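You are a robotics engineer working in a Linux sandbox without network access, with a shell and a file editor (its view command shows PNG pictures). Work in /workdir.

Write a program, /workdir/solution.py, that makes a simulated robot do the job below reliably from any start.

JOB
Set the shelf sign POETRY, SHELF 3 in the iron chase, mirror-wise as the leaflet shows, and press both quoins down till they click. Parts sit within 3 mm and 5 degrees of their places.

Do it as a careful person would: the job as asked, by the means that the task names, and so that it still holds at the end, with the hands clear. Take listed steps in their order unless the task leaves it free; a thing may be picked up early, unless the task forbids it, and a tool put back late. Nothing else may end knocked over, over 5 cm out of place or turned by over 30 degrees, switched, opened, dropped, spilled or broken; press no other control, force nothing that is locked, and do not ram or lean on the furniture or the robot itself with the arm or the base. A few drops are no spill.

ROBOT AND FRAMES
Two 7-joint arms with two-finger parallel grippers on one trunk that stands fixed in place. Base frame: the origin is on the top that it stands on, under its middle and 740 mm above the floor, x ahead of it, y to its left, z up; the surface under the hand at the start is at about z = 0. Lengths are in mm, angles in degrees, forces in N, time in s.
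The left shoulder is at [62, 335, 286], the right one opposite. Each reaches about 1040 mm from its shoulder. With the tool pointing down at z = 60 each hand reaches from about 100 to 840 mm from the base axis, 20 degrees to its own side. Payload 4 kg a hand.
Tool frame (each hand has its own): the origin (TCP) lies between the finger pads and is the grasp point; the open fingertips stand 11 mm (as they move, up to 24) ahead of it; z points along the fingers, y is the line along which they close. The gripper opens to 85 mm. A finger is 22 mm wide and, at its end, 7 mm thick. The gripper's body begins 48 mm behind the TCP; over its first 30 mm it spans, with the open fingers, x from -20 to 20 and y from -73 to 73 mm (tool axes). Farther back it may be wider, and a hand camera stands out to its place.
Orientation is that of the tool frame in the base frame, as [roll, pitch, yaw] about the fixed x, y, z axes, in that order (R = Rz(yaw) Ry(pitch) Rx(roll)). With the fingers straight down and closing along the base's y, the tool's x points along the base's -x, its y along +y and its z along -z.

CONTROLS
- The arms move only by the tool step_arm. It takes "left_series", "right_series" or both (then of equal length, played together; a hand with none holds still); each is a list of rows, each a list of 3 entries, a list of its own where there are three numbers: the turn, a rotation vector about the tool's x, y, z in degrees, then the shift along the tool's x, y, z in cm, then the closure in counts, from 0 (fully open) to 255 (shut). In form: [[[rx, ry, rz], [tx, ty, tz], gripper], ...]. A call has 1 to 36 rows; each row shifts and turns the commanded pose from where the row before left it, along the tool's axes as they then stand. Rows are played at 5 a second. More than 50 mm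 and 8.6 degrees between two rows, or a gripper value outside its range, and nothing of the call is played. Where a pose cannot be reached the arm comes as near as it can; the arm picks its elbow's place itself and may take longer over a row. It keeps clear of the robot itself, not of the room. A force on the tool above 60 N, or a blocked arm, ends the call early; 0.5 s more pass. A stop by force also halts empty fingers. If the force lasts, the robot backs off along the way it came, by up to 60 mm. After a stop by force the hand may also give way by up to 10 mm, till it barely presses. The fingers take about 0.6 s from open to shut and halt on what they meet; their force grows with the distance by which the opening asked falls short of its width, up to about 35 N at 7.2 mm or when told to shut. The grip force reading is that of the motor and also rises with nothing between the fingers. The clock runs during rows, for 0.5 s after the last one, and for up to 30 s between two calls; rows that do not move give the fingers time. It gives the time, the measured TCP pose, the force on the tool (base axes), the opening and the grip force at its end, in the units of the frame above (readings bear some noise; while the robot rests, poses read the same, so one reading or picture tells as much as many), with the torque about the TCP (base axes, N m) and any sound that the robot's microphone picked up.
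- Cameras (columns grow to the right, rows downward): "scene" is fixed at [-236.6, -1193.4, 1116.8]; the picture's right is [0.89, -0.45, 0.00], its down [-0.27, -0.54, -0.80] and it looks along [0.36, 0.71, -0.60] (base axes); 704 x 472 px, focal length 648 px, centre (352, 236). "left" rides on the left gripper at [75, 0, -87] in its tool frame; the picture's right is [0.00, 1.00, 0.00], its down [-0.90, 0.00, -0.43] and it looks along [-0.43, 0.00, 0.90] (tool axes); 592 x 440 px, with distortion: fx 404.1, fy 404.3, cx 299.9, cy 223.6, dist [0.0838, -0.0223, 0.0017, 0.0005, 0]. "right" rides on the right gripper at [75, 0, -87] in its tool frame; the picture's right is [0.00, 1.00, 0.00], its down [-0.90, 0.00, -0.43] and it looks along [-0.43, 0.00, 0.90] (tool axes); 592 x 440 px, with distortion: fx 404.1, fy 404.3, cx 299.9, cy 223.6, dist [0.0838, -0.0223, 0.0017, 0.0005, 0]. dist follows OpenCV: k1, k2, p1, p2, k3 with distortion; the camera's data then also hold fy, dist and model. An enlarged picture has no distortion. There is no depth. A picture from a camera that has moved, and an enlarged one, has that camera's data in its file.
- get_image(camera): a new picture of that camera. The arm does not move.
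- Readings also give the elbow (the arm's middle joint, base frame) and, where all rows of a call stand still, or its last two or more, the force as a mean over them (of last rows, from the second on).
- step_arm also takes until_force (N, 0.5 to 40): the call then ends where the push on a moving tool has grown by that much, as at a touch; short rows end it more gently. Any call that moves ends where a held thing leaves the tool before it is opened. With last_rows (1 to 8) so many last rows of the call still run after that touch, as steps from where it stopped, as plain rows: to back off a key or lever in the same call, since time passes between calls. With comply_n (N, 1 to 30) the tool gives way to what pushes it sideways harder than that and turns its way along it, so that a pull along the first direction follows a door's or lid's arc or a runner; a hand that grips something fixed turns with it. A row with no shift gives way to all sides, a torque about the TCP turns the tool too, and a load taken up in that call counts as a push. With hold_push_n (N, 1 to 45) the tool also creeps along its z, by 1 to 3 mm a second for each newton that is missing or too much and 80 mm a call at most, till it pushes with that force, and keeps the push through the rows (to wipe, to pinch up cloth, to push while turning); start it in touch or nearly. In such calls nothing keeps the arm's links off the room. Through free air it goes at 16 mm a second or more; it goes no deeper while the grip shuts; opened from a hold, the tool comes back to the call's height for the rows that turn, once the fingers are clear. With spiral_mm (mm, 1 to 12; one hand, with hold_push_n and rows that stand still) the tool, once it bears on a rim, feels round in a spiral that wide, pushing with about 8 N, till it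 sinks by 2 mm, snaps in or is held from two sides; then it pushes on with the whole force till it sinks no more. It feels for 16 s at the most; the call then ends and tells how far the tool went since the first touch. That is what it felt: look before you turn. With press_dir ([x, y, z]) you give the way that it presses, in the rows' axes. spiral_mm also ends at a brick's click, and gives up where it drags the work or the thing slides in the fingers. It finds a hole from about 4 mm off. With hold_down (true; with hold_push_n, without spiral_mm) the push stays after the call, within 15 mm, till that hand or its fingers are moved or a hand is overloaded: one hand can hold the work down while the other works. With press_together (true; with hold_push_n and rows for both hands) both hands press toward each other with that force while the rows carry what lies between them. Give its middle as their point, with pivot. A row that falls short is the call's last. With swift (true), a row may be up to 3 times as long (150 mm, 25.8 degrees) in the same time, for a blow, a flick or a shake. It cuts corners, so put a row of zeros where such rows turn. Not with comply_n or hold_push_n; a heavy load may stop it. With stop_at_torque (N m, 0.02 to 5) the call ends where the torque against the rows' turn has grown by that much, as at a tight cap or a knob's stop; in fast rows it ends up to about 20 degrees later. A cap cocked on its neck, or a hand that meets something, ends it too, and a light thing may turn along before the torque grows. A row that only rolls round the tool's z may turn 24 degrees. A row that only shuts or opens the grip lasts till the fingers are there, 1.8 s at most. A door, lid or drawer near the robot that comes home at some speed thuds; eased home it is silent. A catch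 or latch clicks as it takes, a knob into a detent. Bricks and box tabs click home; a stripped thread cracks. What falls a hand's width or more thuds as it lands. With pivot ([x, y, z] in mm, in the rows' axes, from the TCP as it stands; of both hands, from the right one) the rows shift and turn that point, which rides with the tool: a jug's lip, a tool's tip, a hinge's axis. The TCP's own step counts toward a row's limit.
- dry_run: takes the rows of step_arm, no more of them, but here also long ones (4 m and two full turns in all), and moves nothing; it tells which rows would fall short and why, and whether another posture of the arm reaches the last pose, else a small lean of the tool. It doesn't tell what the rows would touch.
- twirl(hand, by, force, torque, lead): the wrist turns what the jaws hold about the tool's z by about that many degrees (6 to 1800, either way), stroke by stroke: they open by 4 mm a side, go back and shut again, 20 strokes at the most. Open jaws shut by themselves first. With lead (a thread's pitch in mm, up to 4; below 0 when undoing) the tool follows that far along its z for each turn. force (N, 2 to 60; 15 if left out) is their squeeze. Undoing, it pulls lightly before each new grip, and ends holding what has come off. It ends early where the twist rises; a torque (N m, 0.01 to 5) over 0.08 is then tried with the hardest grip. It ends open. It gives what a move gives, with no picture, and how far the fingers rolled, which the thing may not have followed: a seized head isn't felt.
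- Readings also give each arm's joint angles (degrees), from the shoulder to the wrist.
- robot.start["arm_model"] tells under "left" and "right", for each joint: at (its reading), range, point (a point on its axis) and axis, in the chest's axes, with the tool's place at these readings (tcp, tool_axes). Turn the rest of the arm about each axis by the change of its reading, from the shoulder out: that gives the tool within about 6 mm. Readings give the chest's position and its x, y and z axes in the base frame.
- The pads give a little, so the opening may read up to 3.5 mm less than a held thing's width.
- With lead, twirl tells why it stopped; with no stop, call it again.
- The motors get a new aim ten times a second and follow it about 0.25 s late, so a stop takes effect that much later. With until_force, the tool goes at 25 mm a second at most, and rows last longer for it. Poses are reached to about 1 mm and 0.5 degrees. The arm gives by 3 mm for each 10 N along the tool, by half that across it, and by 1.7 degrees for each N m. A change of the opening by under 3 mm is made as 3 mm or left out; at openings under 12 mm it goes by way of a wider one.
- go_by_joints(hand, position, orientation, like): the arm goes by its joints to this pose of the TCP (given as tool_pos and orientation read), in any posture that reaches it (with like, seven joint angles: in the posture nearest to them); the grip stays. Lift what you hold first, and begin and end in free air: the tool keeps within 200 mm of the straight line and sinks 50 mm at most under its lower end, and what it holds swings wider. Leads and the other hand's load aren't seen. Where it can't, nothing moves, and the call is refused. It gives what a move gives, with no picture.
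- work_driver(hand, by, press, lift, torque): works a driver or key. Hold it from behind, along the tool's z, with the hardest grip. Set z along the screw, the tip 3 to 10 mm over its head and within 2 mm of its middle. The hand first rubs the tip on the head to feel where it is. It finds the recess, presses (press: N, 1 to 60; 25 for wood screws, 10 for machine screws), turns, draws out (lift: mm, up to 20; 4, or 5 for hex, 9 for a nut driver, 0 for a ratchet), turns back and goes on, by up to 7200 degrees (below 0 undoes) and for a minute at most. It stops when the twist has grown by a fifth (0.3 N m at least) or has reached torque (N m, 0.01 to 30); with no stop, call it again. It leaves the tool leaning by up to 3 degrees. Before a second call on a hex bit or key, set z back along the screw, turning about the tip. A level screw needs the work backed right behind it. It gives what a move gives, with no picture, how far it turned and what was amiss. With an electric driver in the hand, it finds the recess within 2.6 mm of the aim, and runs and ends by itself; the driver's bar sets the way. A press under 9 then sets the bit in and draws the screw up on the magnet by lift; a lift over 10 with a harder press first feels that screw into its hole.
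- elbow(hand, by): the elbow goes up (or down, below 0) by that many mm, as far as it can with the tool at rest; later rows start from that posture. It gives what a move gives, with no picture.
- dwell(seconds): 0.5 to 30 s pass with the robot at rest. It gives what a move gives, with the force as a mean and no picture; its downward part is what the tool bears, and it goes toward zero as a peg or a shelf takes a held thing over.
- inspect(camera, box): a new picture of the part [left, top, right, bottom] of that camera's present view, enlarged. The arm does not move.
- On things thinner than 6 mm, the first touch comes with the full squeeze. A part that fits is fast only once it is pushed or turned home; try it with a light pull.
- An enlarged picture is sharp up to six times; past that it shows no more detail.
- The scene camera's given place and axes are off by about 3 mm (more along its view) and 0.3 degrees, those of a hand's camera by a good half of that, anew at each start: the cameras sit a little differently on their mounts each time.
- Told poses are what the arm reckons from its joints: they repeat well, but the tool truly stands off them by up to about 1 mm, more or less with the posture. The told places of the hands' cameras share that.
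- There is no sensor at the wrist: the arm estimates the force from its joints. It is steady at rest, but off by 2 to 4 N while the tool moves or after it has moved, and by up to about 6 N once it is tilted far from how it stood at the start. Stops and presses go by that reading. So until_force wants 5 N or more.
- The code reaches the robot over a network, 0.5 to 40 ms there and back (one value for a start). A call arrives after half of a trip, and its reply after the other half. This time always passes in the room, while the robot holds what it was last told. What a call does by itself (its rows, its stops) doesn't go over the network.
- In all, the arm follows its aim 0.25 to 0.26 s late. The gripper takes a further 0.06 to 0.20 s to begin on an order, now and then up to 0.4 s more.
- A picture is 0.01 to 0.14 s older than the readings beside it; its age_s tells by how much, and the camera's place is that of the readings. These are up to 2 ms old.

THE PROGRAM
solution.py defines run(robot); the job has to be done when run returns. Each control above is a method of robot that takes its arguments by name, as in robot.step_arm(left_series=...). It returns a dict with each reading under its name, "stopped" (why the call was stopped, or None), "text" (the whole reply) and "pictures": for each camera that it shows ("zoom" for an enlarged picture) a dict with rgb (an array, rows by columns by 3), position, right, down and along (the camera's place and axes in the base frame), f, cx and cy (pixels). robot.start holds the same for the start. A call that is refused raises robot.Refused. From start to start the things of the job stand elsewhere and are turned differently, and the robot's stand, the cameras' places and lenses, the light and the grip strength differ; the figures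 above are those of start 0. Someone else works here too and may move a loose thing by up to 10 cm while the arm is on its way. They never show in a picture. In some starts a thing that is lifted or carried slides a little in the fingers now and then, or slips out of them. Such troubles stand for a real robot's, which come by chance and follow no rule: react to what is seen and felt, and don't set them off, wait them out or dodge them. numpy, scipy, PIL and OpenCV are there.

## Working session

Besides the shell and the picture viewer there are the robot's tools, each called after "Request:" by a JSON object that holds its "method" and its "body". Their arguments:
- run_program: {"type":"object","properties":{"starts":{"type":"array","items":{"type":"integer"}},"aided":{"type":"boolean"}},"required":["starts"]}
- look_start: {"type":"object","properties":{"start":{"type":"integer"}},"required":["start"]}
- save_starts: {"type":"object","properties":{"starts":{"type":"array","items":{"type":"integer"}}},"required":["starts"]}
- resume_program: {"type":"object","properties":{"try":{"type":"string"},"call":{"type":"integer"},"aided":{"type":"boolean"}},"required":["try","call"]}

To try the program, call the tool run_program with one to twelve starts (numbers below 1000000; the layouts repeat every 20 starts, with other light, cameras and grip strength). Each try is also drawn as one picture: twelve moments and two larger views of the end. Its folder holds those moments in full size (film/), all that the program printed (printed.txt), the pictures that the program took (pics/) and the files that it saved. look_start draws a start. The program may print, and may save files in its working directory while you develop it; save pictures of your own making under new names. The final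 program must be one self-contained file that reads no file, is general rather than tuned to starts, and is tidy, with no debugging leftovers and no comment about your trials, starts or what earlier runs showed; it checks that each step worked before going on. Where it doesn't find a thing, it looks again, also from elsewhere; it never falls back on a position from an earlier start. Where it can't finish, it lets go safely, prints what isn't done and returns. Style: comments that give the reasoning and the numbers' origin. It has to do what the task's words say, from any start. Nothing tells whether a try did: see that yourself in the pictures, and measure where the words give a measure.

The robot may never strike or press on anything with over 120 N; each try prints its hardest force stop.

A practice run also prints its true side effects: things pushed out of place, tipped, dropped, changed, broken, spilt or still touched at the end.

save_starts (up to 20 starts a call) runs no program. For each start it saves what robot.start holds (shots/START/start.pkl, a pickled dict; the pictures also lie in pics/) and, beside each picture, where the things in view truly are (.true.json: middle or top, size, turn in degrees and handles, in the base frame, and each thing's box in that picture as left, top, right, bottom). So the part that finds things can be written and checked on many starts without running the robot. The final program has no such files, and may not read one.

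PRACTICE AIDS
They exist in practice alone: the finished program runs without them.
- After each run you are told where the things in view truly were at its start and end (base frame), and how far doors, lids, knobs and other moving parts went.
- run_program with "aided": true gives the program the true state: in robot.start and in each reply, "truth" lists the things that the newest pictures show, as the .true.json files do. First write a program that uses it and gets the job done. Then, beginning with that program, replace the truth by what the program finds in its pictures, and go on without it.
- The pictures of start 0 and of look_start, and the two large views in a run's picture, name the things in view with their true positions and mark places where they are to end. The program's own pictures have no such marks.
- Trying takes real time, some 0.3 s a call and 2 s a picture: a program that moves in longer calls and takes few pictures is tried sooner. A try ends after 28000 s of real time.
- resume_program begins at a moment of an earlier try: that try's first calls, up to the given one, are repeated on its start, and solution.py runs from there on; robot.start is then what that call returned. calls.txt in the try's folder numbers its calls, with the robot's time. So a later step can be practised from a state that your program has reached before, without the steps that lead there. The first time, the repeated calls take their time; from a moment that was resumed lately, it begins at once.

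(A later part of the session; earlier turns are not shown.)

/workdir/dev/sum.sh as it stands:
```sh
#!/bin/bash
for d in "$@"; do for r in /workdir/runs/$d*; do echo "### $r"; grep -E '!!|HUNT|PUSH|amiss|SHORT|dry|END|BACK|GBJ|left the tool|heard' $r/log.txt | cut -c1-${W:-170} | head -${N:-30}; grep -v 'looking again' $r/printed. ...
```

Request:
{"method": "run_program", "body": {"starts": [23,25,28,29,30,31]}}

```text
start 23: the program ran to its end; ended at 677 s after 566 calls; force stops 0; side effects: none; picture: runs/026_start23/film.png
truly, at the start (base frame, mm): iron chase middle [365.0, 30.0, 8.0], turned -90.0 degrees; narrow quad middle [202.0, 152.0, 9.0], turned 30.0 degrees; letter p block middle [171.0, -219.0, 12.0], turned -82.0 degrees; letter o block middle [517.0, -426.0, 12.0], turned -168.0 degrees; letter e block middle [309.0, 331.0, 12.0], turned 55.0 degrees; letter t block middle [257.0, -321.0, 12.0], turned -112.0 degrees; letter r block middle [475.0, -311.0, 18.0], turned 136.0 degrees; letter y block middle [488.0, -154.0, 18.0], turned 167.0 degrees; narrow quad middle [410.0, -171.0, 15.0], turned 96.0 degrees; long reglet middle [472.0, 78.0, 9.0], turned -90.0 degrees; letter s block middle [472.0, -73.0, 12.0], turned 146.0 degrees; letter h block middle [544.0, 345.0, 12.0], turned 103.0 degrees; letter e block middle [459.0, 325.0, 18.0], turned -74.0 degrees; letter l block middle [406.0, 365.0, 18.0], turned -104.0 degrees; letter f block middle [332.0, 167.0, 12.0], turned 118.0 degrees; word space block middle [260.0, 262.0, 9.0], turned -155.0 degrees
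truly, at the end (base frame, mm): iron chase middle [365.0, 30.0, 8.0], turned -90.0 degrees; narrow quad middle [404.0, 88.0, 13.0], turned 90.0 degrees; letter p block middle [404.0, -42.0, 16.0], turned -90.0 degrees; letter o block middle [404.0, -19.0, 16.0], turned -90.0 degrees; letter e block middle [404.0, 4.0, 16.0], turned -90.0 degrees; letter t block middle [404.0, 24.0, 16.0], turned -90.0 degrees; letter r block middle [404.0, 47.0, 16.0], turned -90.0 degrees; letter y block middle [404.0, 70.0, 16.0], turned -90.0 degrees; narrow quad middle [404.0, -59.0, 13.0], turned 90.0 degrees; long reglet middle [380.0, 15.0, 13.0], turned -90.0 degrees; letter s block middle [356.0, -53.0, 16.0], turned -90.0 degrees; letter h block middle [356.0, -29.0, 16.0], turned -90.0 degrees; letter e block middle [356.0, -7.0, 16.0], turned -90.0 degrees; letter l block middle [356.0, 12.0, 16.0], turned -90.0 degrees; letter f block middle [356.0, 31.0, 16.0], turned -90.0 degrees; word space block middle [356.0, 57.0, 13.0], turned -90.0 degrees
the red quoin is not where it was; looking again

start 25: the program ran to its end; ended at 705 s after 548 calls; force stops 0; side effects: none; picture: runs/026_start25/film.png
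truly, at the start (base frame, mm): iron chase middle [340.0, -82.0, 8.0], turned -100.0 degrees; narrow quad middle [156.0, -22.0, 9.0], turned 5.0 degrees; letter p block middle [468.0, -189.0, 12.0], turned 77.0 degrees; letter o block middle [523.0, -218.0, 12.0], turned -17.0 degrees; letter e block middle [98.0, -41.0, 12.0], turned 150.0 degrees; letter t block middle [390.0, -328.0, 18.0], turned -60.0 degrees; letter r block middle [234.0, -470.0, 12.0], turned 139.0 degrees; letter y block middle [623.0, -341.0, 12.0], turned 25.0 degrees; narrow quad middle [271.0, -291.0, 9.0], turned 54.0 degrees; long reglet middle [465.0, -55.0, 9.0], turned -82.0 degrees; letter s block middle [525.0, -329.0, 12.0], turned 84.0 degrees; letter h block middle [318.0, 380.0, 12.0], turned 37.0 degrees; letter e block middle [242.0, 92.0, 12.0], turned 38.0 degrees; letter l block middle [337.0, 272.0, 12.0], turned -172.0 degrees; letter f block middle [453.0, 164.0, 18.0], turned 105.0 degrees; word space block middle [296.0, 109.0, 9.0], turned 6.0 degrees
truly, at the end (base frame, mm): iron chase middle [340.0, -82.0, 8.0], turned -100.0 degrees; narrow quad middle [388.0, -31.0, 13.0], turned -100.0 degrees; letter p block middle [366.0, -160.0, 16.0], turned -100.0 degrees; letter o block middle [370.0, -137.0, 16.0], turned 80.0 degrees; letter e block middle [325.0, -117.0, 16.0], turned -100.0 degrees; letter t block middle [377.0, -94.0, 16.0], turned -100.0 degrees; letter r block middle [381.0, -72.0, 16.0], turned -100.0 degrees; letter y block middle [385.0, -49.0, 16.0], turned -100.0 degrees; narrow quad middle [363.0, -176.0, 13.0], turned 80.0 degrees; long reglet middle [352.0, -100.0, 13.0], turned -100.0 degrees; letter s block middle [316.0, -163.0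, 16.0], turned -100.0 degrees; letter h block middle [321.0, -139.0, 16.0], turned -100.0 degrees; letter e block middle [374.0, -115.0, 16.0], turned -100.0 degrees; letter l block middle [328.0, -98.0, 16.0], turned -100.0 degrees; letter f block middle [331.0, -80.0, 16.0], turned -100.0 degrees; word space block middle [336.0, -54.0, 13.0], turned -100.0 degrees

start 28: the program ran to its end; ended at 691 s after 582 calls; force stops 0; side effects: none; picture: runs/026_start28/film.png
truly, at the start (base frame, mm): iron chase middle [379.0, -48.0, 8.0], turned -88.0 degrees; narrow quad middle [406.0, 256.0, 15.0], turned -28.0 degrees; letter p block middle [271.0, -62.0, 12.0], turned -129.0 degrees; letter o block middle [537.0, -297.0, 12.0], turned -4.0 degrees; letter e block middle [527.0, 37.0, 12.0], turned -54.0 degrees; letter t block middle [355.0, -363.0, 18.0], turned -137.0 degrees; letter r block middle [569.0, -387.0, 12.0], turned -101.0 degrees; letter y block middle [175.0, -295.0, 12.0], turned 92.0 degrees; narrow quad middle [634.0, -345.0, 9.0], turned 169.0 degrees; long reglet middle [489.0, -88.0, 9.0], turned -86.0 degrees; letter s block middle [262.0, -471.0, 12.0], turned -161.0 degrees; letter h block middle [204.0, 136.0, 12.0], turned -132.0 degrees; letter e block middle [540.0, 320.0, 12.0], turned 174.0 degrees; letter l block middle [336.0, 384.0, 12.0], turned -130.0 degrees; letter f block middle [218.0, 193.0, 12.0], turned -163.0 degrees; word space block middle [256.0, 22.0, 9.0], turned -133.0 degrees
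truly, at the end (base frame, mm): iron chase middle [379.0, -48.0, 8.0], turned -88.0 degrees; narrow quad middle [420.0, -136.0, 13.0], turned -88.0 degrees; letter p block middle [420.0, -119.0, 16.0], turned -88.0 degrees; letter o block middle [419.0, -96.0, 16.0], turned 92.0 degrees; letter e block middle [418.0, -74.0, 16.0], turned -88.0 degrees; letter t block middle [418.0, -53.0, 16.0], turned -88.0 degrees; letter r block middle [417.0, -30.0, 16.0], turned -88.0 degrees; letter y block middle [416.0, -7.0, 16.0], turned -88.0 degrees; narrow quad middle [416.0, 11.0, 13.0], turned -88.0 degrees; long reglet middle [394.0, -63.0, 13.0], turned -88.0 degrees; letter s block middle [372.0, -132.0, 16.0], turned -88.0 degrees; letter h block middle [371.0, -108.0, 16.0], turned -88.0 degrees; letter e block middle [371.0, -85.0, 16.0], turned -88.0 degrees; letter l block middle [370.0, -66.0, 16.0], turned -88.0 degrees; letter f block middle [370.0, -48.0, 16.0], turned -88.0 degrees; word space block middle [369.0, -22.0, 13.0], turned -88.0 degrees

start 29: the program ran to its end; ended at 713 s after 561 calls; force stops 0; side effects: none; picture: runs/026_start29/film.png
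truly, at the start (base frame, mm): iron chase middle [377.0, 7.0, 8.0], turned -85.0 degrees; narrow quad middle [411.0, 472.0, 9.0], turned -41.0 degrees; letter p block middle [387.0, -318.0, 18.0], turned -65.0 degrees; letter o block middle [286.0, -412.0, 12.0], turned -119.0 degrees; letter e block middle [430.0, 181.0, 18.0], turned 9.0 degrees; letter t block middle [300.0, -245.0, 12.0], turned 75.0 degrees; letter r block middle [260.0, -137.0, 12.0], turned -141.0 degrees; letter y block middle [104.0, -61.0, 12.0], turned -110.0 degrees; narrow quad middle [469.0, -288.0, 15.0], turned -121.0 degrees; long reglet middle [491.0, -25.0, 9.0], turned -90.0 degrees; letter s block middle [203.0, -199.0, 12.0], turned 170.0 degrees; letter h block middle [537.0, 167.0, 12.0], turned 37.0 degrees; letter e block middle [251.0, 182.0, 12.0], turned 24.0 degrees; letter l block middle [442.0, 275.0, 18.0], turned 107.0 degrees; letter f block middle [102.0, 150.0, 12.0], turned 119.0 degrees; word space block middle [191.0, 28.0, 9.0], turned 85.0 degrees
truly, at the end (base frame, mm): iron chase middle [378.0, 7.0, 8.0], turned -85.0 degrees; narrow quad middle [411.0, 69.0, 13.0], turned -85.0 degrees; letter p block middle [422.0, -61.0, 16.0], turned -85.0 degrees; letter o block middle [420.0, -38.0, 16.0], turned -85.0 degrees; letter e block middle [418.0, -16.0, 16.0], turned -85.0 degrees; letter t block middle [417.0, 5.0, 16.0], turned -85.0 degrees; letter r block middle [415.0, 27.0, 16.0], turned -85.0 degrees; letter y block middle [413.0, 51.0, 16.0], turned -85.0 degrees; narrow quad middle [424.0, -78.0, 13.0], turned -85.0 degrees; long reglet middle [393.0, -7.0, 13.0], turned -85.0 degrees; letter s block middle [375.0, -77.0, 16.0], turned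 -85.0 degrees; letter h block middle [373.0, -53.0, 16.0], turned -85.0 degrees; letter e block middle [371.0, -30.0, 16.0], turned -85.0 degrees; letter l block middle [370.0, -11.0, 16.0], turned -85.0 degrees; letter f block middle [368.0, 7.0, 16.0], turned -85.0 degrees; word space block middle [366.0, 33.0, 13.0], turned 95.0 degrees

start 30: the program ran to its end; ended at 538 s after 460 calls; force stops 0; side effects: none; picture: runs/026_start30/film.png
truly, at the start (base frame, mm): iron chase middle [326.0, -73.0, 8.0], turned 85.0 degrees; narrow quad middle [409.0, 149.0, 15.0], turned -73.0 degrees; letter p block middle [125.0, -248.0, 12.0], turned 73.0 degrees; letter o block middle [442.0, -13.0, 12.0], turned 39.0 degrees; letter e block middle [245.0, 309.0, 12.0], turned -80.0 degrees; letter t block middle [499.0, -505.0, 12.0], turned 180.0 degrees; letter r block middle [241.0, -266.0, 12.0], turned 163.0 degrees; letter y block middle [398.0, -261.0, 18.0], turned -10.0 degrees; narrow quad middle [458.0, -201.0, 9.0], turned 172.0 degrees; long reglet middle [529.0, 211.0, 9.0], turned -85.0 degrees; letter s block middle [439.0, -507.0, 12.0], turned -105.0 degrees; letter h block middle [465.0, 195.0, 18.0], turned 80.0 degrees; letter e block middle [214.0, 100.0, 12.0], turned 28.0 degrees; letter l block middle [381.0, 293.0, 18.0], turned 95.0 degrees; letter f block middle [533.0, -229.0, 12.0], turned -7.0 degrees; word space block middle [285.0, 224.0, 9.0], turned 19.0 degrees
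truly, at the end (base frame, mm): iron chase middle [326.0, -73.0, 8.0], turned 85.0 degrees; narrow quad middle [295.0, 18.0, 13.0], turned -95.0 degrees; letter p block middle [293.0, 2.0, 16.0], turned 85.0 degrees; letter o block middle [291.0, -21.0, 16.0], turned -95.0 degrees; letter e block middle [289.0, -44.0, 16.0], turned 85.0 degrees; letter t block middle [288.0, -64.0, 16.0], turned 85.0 degrees; letter r block middle [286.0, -87.0, 16.0], turned 85.0 degrees; letter y block middle [284.0, -110.0, 16.0], turned 85.0 degrees; narrow quad middle [282.0, -128.0, 13.0], turned -95.0 degrees; long reglet middle [529.0, 211.0, 9.0], turned -85.0 degrees; letter s block middle [343.0, 9.0, 16.0], turned 85.0 degrees; letter h block middle [340.0, -15.0, 16.0], turned 85.0 degrees; letter e block middle [338.0, -37.0, 16.0], turned 85.0 degrees; letter l block middle [337.0, -56.0, 16.0], turned 85.0 degrees; letter f block middle [335.0, -75.0, 16.0], turned 85.0 degrees; word space block middle [333.0, -102.0, 13.0], turned 85.0 degrees
no clear way for the right hand; looking again
no clear way for the right hand; looking again
no clear way for the right hand; looking again
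no clear way for the right hand; looking again
no clear way for the right hand; looking again
no clear way for the right hand; looking again
no clear way for the right hand; looking again
no clear way for the right hand; looking again
no clear way for the right hand; looking again
no clear way for the right hand; looking again
no clear way for the right hand; looking again
no clear way for the right hand; looking again
no clear way for the right hand; looking again
no clear way for the right hand; looking again
no clear way for the right hand; looking again
no clear way for the right hand; looking again
no clear way for the right hand; looking again
no clear way for the right hand; looking again
no clear way for the right hand; looking again
no clear way for the right hand; looking again
Stopping: there is no headway.
Not done: the 3 is not set.
Not done: the long reglet is not set.
Not done: the short reglet is not set.
Not done: the blue quoin is not set.
Not done: the red quoin is not set.

start 31: the program ran to its end; ended at 707 s after 534 calls; force stops 0; side effects: none; picture: runs/026_start31/film.png
truly, at the start (base frame, mm): iron chase middle [373.0, -46.0, 8.0], turned -88.0 degrees; narrow quad middle [311.0, 180.0, 9.0], turned -99.0 degrees; letter p block middle [627.0, -269.0, 12.0], turned -45.0 degrees; letter o block middle [229.0, -38.0, 12.0], turned -177.0 degrees; letter e block middle [324.0, 121.0, 12.0], turned 30.0 degrees; letter t block middle [153.0, 29.0, 12.0], turned -39.0 degrees; letter r block middle [394.0, -476.0, 12.0], turned -25.0 degrees; letter y block middle [513.0, -149.0, 12.0], turned -88.0 degrees; narrow quad middle [204.0, -405.0, 9.0], turned -26.0 degrees; long reglet middle [512.0, -37.0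, 9.0], turned -91.0 degrees; letter s block middle [385.0, -390.0, 18.0], turned 50.0 degrees; letter h block middle [640.0, 258.0, 12.0], turned 48.0 degrees; letter e block middle [283.0, 392.0, 12.0], turned 161.0 degrees; letter l block middle [263.0, 39.0, 12.0], turned 114.0 degrees; letter f block middle [252.0, 118.0, 12.0], turned 129.0 degrees; word space block middle [215.0, 304.0, 9.0], turned -68.0 degrees
truly, at the end (base frame, mm): iron chase middle [373.0, -47.0, 8.0], turned -88.0 degrees; narrow quad middle [415.0, -134.0, 13.0], turned -88.0 degrees; letter p block middle [415.0, -117.0, 16.0], turned -88.0 degrees; letter o block middle [414.0, -94.0, 16.0], turned -88.0 degrees; letter e block middle [413.0, -72.0, 16.0], turned -88.0 degrees; letter t block middle [412.0, -51.0, 16.0], turned -88.0 degrees; letter r block middle [412.0, -29.0, 16.0], turned -88.0 degrees; letter y block middle [411.0, -5.0, 16.0], turned -88.0 degrees; narrow quad middle [410.0, 13.0, 13.0], turned 92.0 degrees; long reglet middle [341.0, -63.0, 13.0], turned -88.0 degrees; letter s block middle [367.0, -130.0, 16.0], turned -88.0 degrees; letter h block middle [366.0, -106.0, 16.0], turned -88.0 degrees; letter e block middle [365.0, -84.0, 16.0], turned -88.0 degrees; letter l block middle [365.0, -65.0, 16.0], turned -88.0 degrees; letter f block middle [364.0, -46.0, 16.0], turned -88.0 degrees; word space block middle [363.0, -20.0, 13.0], turned -88.0 degrees
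```

```bash
cd /workdir && N=14 dev/sum.sh 026; grep -A40 '== 15' runs/026_start30/log.txt | cut -c1-240
```

```text
### /workdir/runs/026_start23
 PUSH #223 long reglet (-0.1 14.8)
  !! pick_up #493 v95 Mishap the red quoin is not where it was
   #553 t656.4 STOP left  {'heard': 'snap'} [372.8, 116.5, 49.2] [-2.1, 0.8, 18.7] 0.0
   #560 t665.5 STOP left  {'heard': 'snap'} [317.4, 15.1, 49.4] [-4.4, 2.6, 20.3] 0.0
== END call 564 t 668.2 real 702 locked 2
### /workdir/runs/026_start25
 PUSH #155 O (3.3 0.3)
 PUSH #155 O (3.3 0.3)
 PUSH #155 O (3.3 0.3)
 PUSH #155 P (3.2 0.5)
 PUSH #155 P (3.2 0.5)
 PUSH #155 P (3.2 0.5)
 PUSH #236 long reglet (0.1 15.7)
 PUSH #436 E (2.9 -1.6)
 PUSH #436 E (2.9 -1.6)
 PUSH #436 E (2.9 -1.6)
   #534 t677.8 STOP right  {'heard': 'snap'} [361.8, 1.2, 48.9] [-4.8, -5.4, 20.4] 0.0
   #542 t689.2 STOP right  {'heard': 'snap'} [289.9, -89.4, 49.1] [-5.4, -4.1, 31.7] 0.0
== END call 546 t 691.7 real 732 locked 2
### /workdir/runs/026_start28
   dry left hand would fall short: row 17, 18, 19 (row 17: the arm would meet the robot's body; short by 2.0 mm and 11.0 degrees; another posture of the arm reaches th
 PUSH #259 long reglet (0.5 16.2)
 PUSH #374 H (4.1 -0.0)
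 PUSH #374 H (4.1 -0.0)
 PUSH #374 H (4.1 -0.0)
 PUSH #500 L (4.5 -1.6)
 PUSH #500 L (4.5 -1.6)
 PUSH #500 L (4.5 -1.6)
   #569 t672.3 STOP left  {'heard': 'snap'} [383.5, 39.0, 48.8] [-2.9, 2.3, 20.3] 0.0
   #576 t681.2 STOP left  {'heard': 'snap'} [331.5, -64.1, 48.8] [-4.8, 5.5, 20.4] 0.0
== END call 580 t 683.8 real 731 locked 2
### /workdir/runs/026_start29
   forme E(2.2 0.1 0.1).64 T(2.3 -0.0 0.3).70 R(2.5 0.1 -0.6).72 Y(1.6 -0.1 0.0).78 amiss ['quad']
 PUSH #230 long reglet (0.0 15.9)
   #548 t683.6 STOP right  {'heard': 'snap'} [376.8, 96.0, 49.6] [-2.1, -3.2, 20.1] 0.0
   #555 t693.2 STOP right  {'heard': 'snap'} [331.7, -11.2, 49.5] [-2.2, -5.3, 20.7] 0.0
== END call 559 t 695.8 real 717 locked 2
### /workdir/runs/026_start30
 PUSH #240 long reglet (-0.2 16.7)
  !! pick_up #382 v73 Mishap no clear way for the right hand
  !! pick_up #386 v74 Mishap no clear way for the right hand
  !! pick_up #390 v75 Mishap no clear way for the right hand
  !! pick_up #394 v76 Mishap no clear way for the right hand
  !! pick_up #398 v77 Mishap no clear way for the right hand
  !! pick_up #402 v78 Mishap no clear way for the right hand
  !! pick_up #406 v79 Mishap no clear way for the right hand
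  !! pick_up #410 v80 Mishap no clear way for the right hand
  !! pick_up #414 v81 Mishap no clear way for the right hand
  !! pick_up #418 v82 Mishap no clear way for the right hand
  !! pick_up #422 v83 Mishap no clear way for the right hand
  !! pick_up #426 v84 Mishap no clear way for the right hand
  !! pick_up #430 v85 Mishap no clear way for the right hand
Stopping: there is no headway.
Not done: the 3 is not set.
Not done: the long reglet is not set.
Not done: the short reglet is not set.
Not done: the blue quoin is not set.
Not done: the red quoin is not set.
### /workdir/runs/026_start31
   dry right hand would fall short: row 7 (row 7: joint 6, 7 at its end (1 is at the shoulder); short by 5.0 mm and 5.0 degrees; another posture of the arm reaches the
   SHORT right want (188.2 -4.0 310.0)(138.9 0.0) got (187.3 -4.9 295.0)(138.9 1.3) j [26.7, 67.9, -127.3, 101.0, -122.3, -117.4, 175.4] time_s: 155.5|left_tool_pos: [360
   forme T(1.7 -0.3 -0.3).65 R(2.2 -0.1 -0.3).55 Y(1.9 -0.2 0.6).70 qu(1.7 -0.4 0.8).81 amiss ['quad']
 PUSH #195 P (3.1 0.5)
 PUSH #195 P (3.1 0.5)
 PUSH #195 P (3.1 0.5)
 PUSH #215 long reglet (0.2 16.3)
   #521 t688.8 STOP left  {'heard': 'snap'} [377.9, 40.5, 49.4] [-5.0, 4.0, 31.8] 0.0
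   #528 t697.7 STOP left  {'heard': 'snap'} [326.5, -64.0, 49.5] [-2.8, 5.0, 19.1] 0.0
== END call 532 t 700.2 real 746 locked 2
== 15 3 call 377 t 488.9 real 485
 exam v73 3 (620.9 -291.0 11.5)h25.8 -> ['3(619.9 -290.3 11.5)h25.8*'] gone []
  !! pick_up #382 v73 Mishap no clear way for the right hand
 REVIEW #382
   chase v74 0.81(-0.4 -0.4)0.0
   forme qu(0.6 0.5 -1.3).91 P(0.2 0.1 -0.1).78 O(0.3 0.2 -0.5).76 E(0.6 0.2 0.3).73 T(0.6 -0.0 0.9).74 R(0.7 0.2 0.6).75 Y(1.0 0.3 -0.1).82 qu(1.0 0.3 1.2).92 lo(0.1 0.2 -0.1).91 S(0.2 -0.8 0.2).80 H(0.2 -0.3 -0.2).75 E(0.2 -0.4 -0.8).77 L
  !! pick_up #386 v74 Mishap no clear way for the right hand
 REVIEW #386
   chase v75 0.81(-0.2 0.3)0.1
   forme qu(0.7 0.4 -1.4).91 P(0.2 0.1 0.4).78 O(0.4 0.3 -0.5).75 E(0.8 0.1 0.3).73 T(0.7 0.1 1.0).74 R(0.7 0.1 0.5).75 Y(1.0 0.1 -0.1).81 qu(0.8 0.2 0.9).92 lo(0.0 0.2 -0.1).91 S(0.3 -0.9 -0.4).80 H(0.5 -0.4 -0.2).76 E(0.3 -0.4 -0.3).74 L(
  !! pick_up #390 v75 Mishap no clear way for the right hand
 REVIEW #390
   chase v76 0.81(0.1 0.1)0.0
   forme qu(0.7 0.6 -1.5).91 P(0.3 0.1 0.4).79 O(0.4 0.2 -0.3).76 E(0.8 0.2 0.5).73 T(0.7 0.2 0.2).74 R(0.8 0.3 0.6).75 Y(1.0 0.2 -0.1).81 qu(0.8 0.2 0.9).92 lo(0.2 0.3 -0.1).91 S(0.5 -0.7 -0.4).81 H(0.4 -0.2 -0.2).76 E(0.3 -0.3 0.6).74 L(0
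  !! pick_up #394 v76 Mishap no clear way for the right hand
 REVIEW #394
   chase v77 0.81(0.0 -0.1)0.0
   forme qu(0.6 0.5 -1.4).91 P(0.3 0.2 0.7).80 O(0.5 0.3 0.6).75 E(0.7 0.1 0.7).72 T(0.7 0.3 1.1).74 R(0.7 0.3 0.8).74 Y(0.9 0.2 0.5).82 qu(0.6 0.1 0.9).92 lo(0.1 0.3 -0.1).91 S(0.4 -0.7 0.2).81 H(0.4 -0.2 -0.2).74 E(0.3 -0.3 -1.1).74 L(-0.
  !! pick_up #398 v77 Mishap no clear way for the right hand
 REVIEW #398
   chase v78 0.81(0.1 0.1)0.0
   forme qu(0.6 0.7 -1.2).91 P(0.3 0.3 0.5).80 O(0.6 0.3 1.1).74 E(0.7 0.1 0.5).71 T(0.6 0.2 1.0).74 R(0.6 0.2 0.7).74 Y(1.0 0.2 -0.2).82 qu(0.7 0.1 0.9).92 lo(0.0 0.4 -0.1).91 S(0.4 -0.6 0.4).80 H(0.4 -0.2 -0.3).74 E(0.2 -0.2 -0.2).75 L(-0
  !! pick_up #402 v78 Mishap no clear way for the right hand
 REVIEW #402
   chase v79 0.81(-1.3 0.3)0.1
   forme qu(0.7 0.3 -1.0).91 P(0.2 0.0 -0.0).78 O(0.5 0.2 0.4).74 E(0.6 0.1 0.4).71 T(0.7 0.1 1.3).74 R(0.8 0.1 0.8).73 Y(1.0 0.1 -0.0).81 qu(0.7 0.1 0.9).92 lo(0.1 0.1 -0.1).91 S(0.4 -0.9 0.3).80 H(0.3 -0.4 -0.2).75 E(0.2 -0.5 -0.9).75 L(-
  !! pick_up #406 v79 Mishap no clear way for the right hand
 REVIEW #406
   chase v80 0.81(0.9 0.1)0.0
   forme qu(0.2 0.4 -0.9).91 P(-0.3 0.2 0.7).80 O(-0.2 0.3 -0.9).77 E(0.4 0.3 0.5).74 T(0.2 0.1 -0.3).75 R(0.2 0.3 1.3).76 Y(0.5 0.2 0.1).82 qu(0.2 0.5 1.0).92 lo(-0.4 0.1 -0.1).91 S(-0.1 -0.7 -0.5).81 H(-0.1 -0.2 -0.1).75 E(-0.2 -0.2 -0.3)
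  !! pick_up #410 v80 Mishap no clear way for the right hand
 REVIEW #410
   chase v81 0.80(0.1 -0.6)0.0
   forme qu(0.6 0.5 -1.3).90 P(0.2 0.0 -0.1).76 O(0.3 0.1 -0.4).74 E(0.5 0.1 0.6).72 T(0.4 0.1 0.8).75 R(0.7 0.0 1.0).75 Y(1.0 0.1 0.5).81 qu(0.6 0.1 0.9).92 lo(0.0 0.1 -0.1).91 S(0.2 -0.8 0.2).81 H(0.3 -0.3 0.2).75 E(0.2 -0.4 -0.2).75 L(-0
  !! pick_up #414 v81 Mishap no clear way for the right hand
 REVIEW #414
   chase v82 0.81(0.1 0.4)0.0
   forme qu(0.1 0.5 -0.7).92 P(-0.3 0.3 -0.1).80 O(-0.1 0.3 -0.1).75 E(0.5 0.4 1.2).71 T(0.2 0.2 1.0).73 R(0.1 0.0 0.6).75 Y(0.3 0.1 0.4).79 qu(0.2 0.2 1.3).92 lo(-0.6 0.2 -0.1).91 S(-0.1 -0.7 0.3).80 H(-0.1 -0.2 -0.4).75 E(-0.3 -0.4 -0.2).
  !! pick_up #418 v82 Mishap no clear way for the right hand
 REVIEW #418
   chase v83 0.81(-0.2 -0.3)0.0
```

```bash
cd /workdir && grep -vE 'exam|survey' runs/026_start25/log.txt | sed -n 1,60p | cut -c1-200; echo; grep -A16 '== 11' runs/026_start28/log.txt | cut -c1-200;  grep -A8 '== 12' runs/026_start28/log.txt | cut -c1-200
```

```text
== 0 quad call 0 t 0.0 real 0
 REVIEW #0
   chase v9 0.79(2.3 -0.3)0.3 0.71(2.3 -0.4)0.3
   forme 
 pick #39 v11 left (274.4 -285.4 34.7)(233.6 0.0) -> (364.6 -169.4 39.9)(260.1 0.0) slot op 34.0 w34.0 fit 0.69(0.2 0.4)0.0
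   hold quad v12 0.79 sag 0.2
   chase v12 0.81(-0.8 -0.3)0.2
   put (-0.9 0.1 0.9) F [-3.5, 5.3, 2.4] op 34.0
   chase v13 0.80(-0.3 -0.1)0.1
   forme qu(-0.3 -0.0 -0.1).88
== 1 P call 48 t 75.5 real 94
 pick #62 v15 right (468.1 -191.3 35.0)(76.6 0.0) -> (365.4 -158.0 40.2)(260.0 0.0) slot op 34.0 w34.0 fit 0.68(0.0 0.4)0.2
   hold P v16 0.80 sag 0.1
   chase v16 0.79(0.6 -0.7)0.1
   put (-0.4 -0.0 1.6) F [-2.9, 6.0, -0.4] op 34.0
   chase v17 0.79(-0.2 0.1)0.0
   forme qu(-0.2 -0.1 0.0).85 P(-0.6 -0.1 0.7).79
== 2 O call 71 t 108.2 real 120
 pick #83 v19 right (522.7 -218.1 34.5)(-16.6 12.0) -> (369.4 -139.0 41.7)(80.2 12.0) slot op 34.0 w34.0 fit 0.75(0.3 -0.0)0.1
   hold O v20 0.71 sag -2.1
   chase v20 0.79(0.8 1.2)0.1
   put (0.1 -0.3 2.7) F [-3.4, 6.0, -0.2] op 34.0
   chase v21 0.81(-0.4 0.2)0.1
   forme qu(0.3 -0.5 0.7).90 P(-0.2 -0.4 0.6).73 O(0.4 -0.2 -0.3).76
== 3 E call 92 t 129.6 real 139
 pick #104 v23 right (240.0 90.2 35.0)(38.5 0.0) -> (374.3 -111.0 40.2)(260.2 0.0) slot op 34.0 w34.0 fit 0.75(0.1 0.1)0.3
   hold E v24 0.80 sag -0.1
   chase v24 0.82(-0.2 -1.4)0.0
   put (0.2 0.1 1.5) F [-3.6, 4.8, -0.6] op 34.0
   chase v25 0.80(0.1 -0.6)0.0
   forme qu(-0.3 -0.0 0.1).90 P(-0.3 -0.2 1.0).79 O(-0.3 -0.0 1.3).79 E(-0.3 0.0 0.4).83
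== 4 T call 113 t 151.6 real 160
 pick #125 v27 right (389.3 -326.2 41.0)(120.0 0.0) -> (377.5 -93.5 40.2)(80.2 0.0) slot op 34.3 w34.0 fit 0.81(0.0 -0.0)0.4
   hold T v28 0.62 sag -0.3
   chase v28 0.80(0.3 1.8)0.0
   put (0.7 -0.4 1.0) F [-3.3, 4.1, -0.4] op 34.3
   chase v29 0.81(0.1 0.1)0.0
   forme P(-1.5 -0.1 -1.3).57 O(-0.7 -0.0 0.6).55 E(-0.3 -0.1 0.2).61 T(0.6 -0.3 0.3).79
== 5 R call 134 t 176.2 real 181
 pick #146 v31 right (238.5 -474.7 34.5)(-40.5 -12.0) -> (382.5 -65.0 41.7)(80.1 -12.0) slot op 34.0 w34.0 fit 0.73(-0.1 -0.7)0.6
   hold R v32 0.40 sag -0.7
   chase v32 0.79(-0.1 -0.2)0.1
   put (0.6 -0.0 2.8) F [-3.6, 2.8, 0.8] op 34.0
   chase v33 0.80(0.2 0.3)0.1
   forme O(-3.1 -0.1 -0.8).63 E(-2.2 -0.1 0.2).66 T(-0.5 -0.2 0.7).60 R(0.7 -0.2 0.6).68
== 6 Y call 155 t 201.9 real 205
 PUSH #155 O (3.3 0.3)
 PUSH #155 O (3.3 0.3)
 PUSH #155 O (3.3 0.3)
 PUSH #155 P (3.2 0.5)
 PUSH #155 P (3.2 0.5)
 PUSH #155 P (3.2 0.5)
 pick #167 v35 right (625.9 -347.8 30.6)(-65.5 -15.0) -> (494.0 -175.3 31.8)(49.9 -15.0) spot op 24.0 w24.1 fit 0.78(-0.1 -0.7)0.1
 pick #186 v37 right (491.1 -181.1 35.0)(-39.9 0.0) -> (385.8 -46.9 40.2)(80.2 0.0) slot op 34.0 w34.0 fit 0.77(0.3 -0.4)0.0
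   hold Y v38 0.60 sag -1.7
   chase v38 0.77(-0.1 -0.1)0.1
   put (0.4 -0.0 0.9) F [-4.3, 4.1, -0.3] op 34.0
   chase v39 0.77(0.4 0.0)0.1
   forme E(-1.7 -0.2 -0.4).65 T(1.5 -0.3 0.2).68 R(0.9 -0.0 -0.9).60 Y(1.2 -0.1 0.3).75
== 7 quad call 195 t 253.3 real 249

== 11 E call 309 t 369.2 real 359
 exam v59 E (541.2 320.1 11.5)h172.9 -> ['E(539.2 320.8 11.5)h175.0*'] gone []
 pick #322 v60 left (542.6 320.3 38.0)(-4.9 0.0) -> (370.1 -81.8 45.7)(91.5 0.0) slot op 34.0 w34.0 fit 0.72(0.3 -0.3)0.1
   hold E v61 0.57 sag -0.9
   chase v61 0.80(-0.9 1.4)0.4
   put (0.9 0.9 3.6) F [-3.1, 4.1, 2.3] op 34.0
   chase v62 0.79(-0.2 -0.3)0.3
   forme lo(-0.1 -0.1 0.0) S(-1.0 0.7 0.0).64 H(0.4 0.1 0.3).54 E(0.4 0.4 0.6).72
== 12 L call 331 t 399.0 real 391
 exam v63 L (337.5 383.5 11.5)h-133.5 -> ['L(335.0 384.8 11.5)h-129.9*'] gone []
 pick #343 v64 left (337.8 387.6 38.0)(50.3 0.0) -> (368.5 -61.0 45.7)(91.6 0.0) slot op 34.0 w34.0 fit 0.73(0.4 -0.2)0.2
   hold L v65 0.57 sag -0.0
   chase v65 0.80(0.1 0.1)0.2
   put (1.1 1.1 2.7) F [-1.0, 3.0, 0.7] op 34.0
   chase v66 0.79(0.3 0.2)0.0
   forme S(-1.4 0.3 -0.9).60 H(0.5 -0.2 0.0).52 E(-0.6 0.3 -0.1).61 L(0.3 0.3 -0.4).71
== 13 F call 352 t 422.9 real 422
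== 12 L call 331 t 399.0 real 391
 exam v63 L (337.5 383.5 11.5)h-133.5 -> ['L(335.0 384.8 11.5)h-129.9*'] gone []
 pick #343 v64 left (337.8 387.6 38.0)(50.3 0.0) -> (368.5 -61.0 45.7)(91.6 0.0) slot op 34.0 w34.0 fit 0.73(0.4 -0.2)0.2
   hold L v65 0.57 sag -0.0
   chase v65 0.80(0.1 0.1)0.2
   put (1.1 1.1 2.7) F [-1.0, 3.0, 0.7] op 34.0
   chase v66 0.79(0.3 0.2)0.0
   forme S(-1.4 0.3 -0.9).60 H(0.5 -0.2 0.0).52 E(-0.6 0.3 -0.1).61 L(0.3 0.3 -0.4).71
== 13 F call 352 t 422.9 real 422
```

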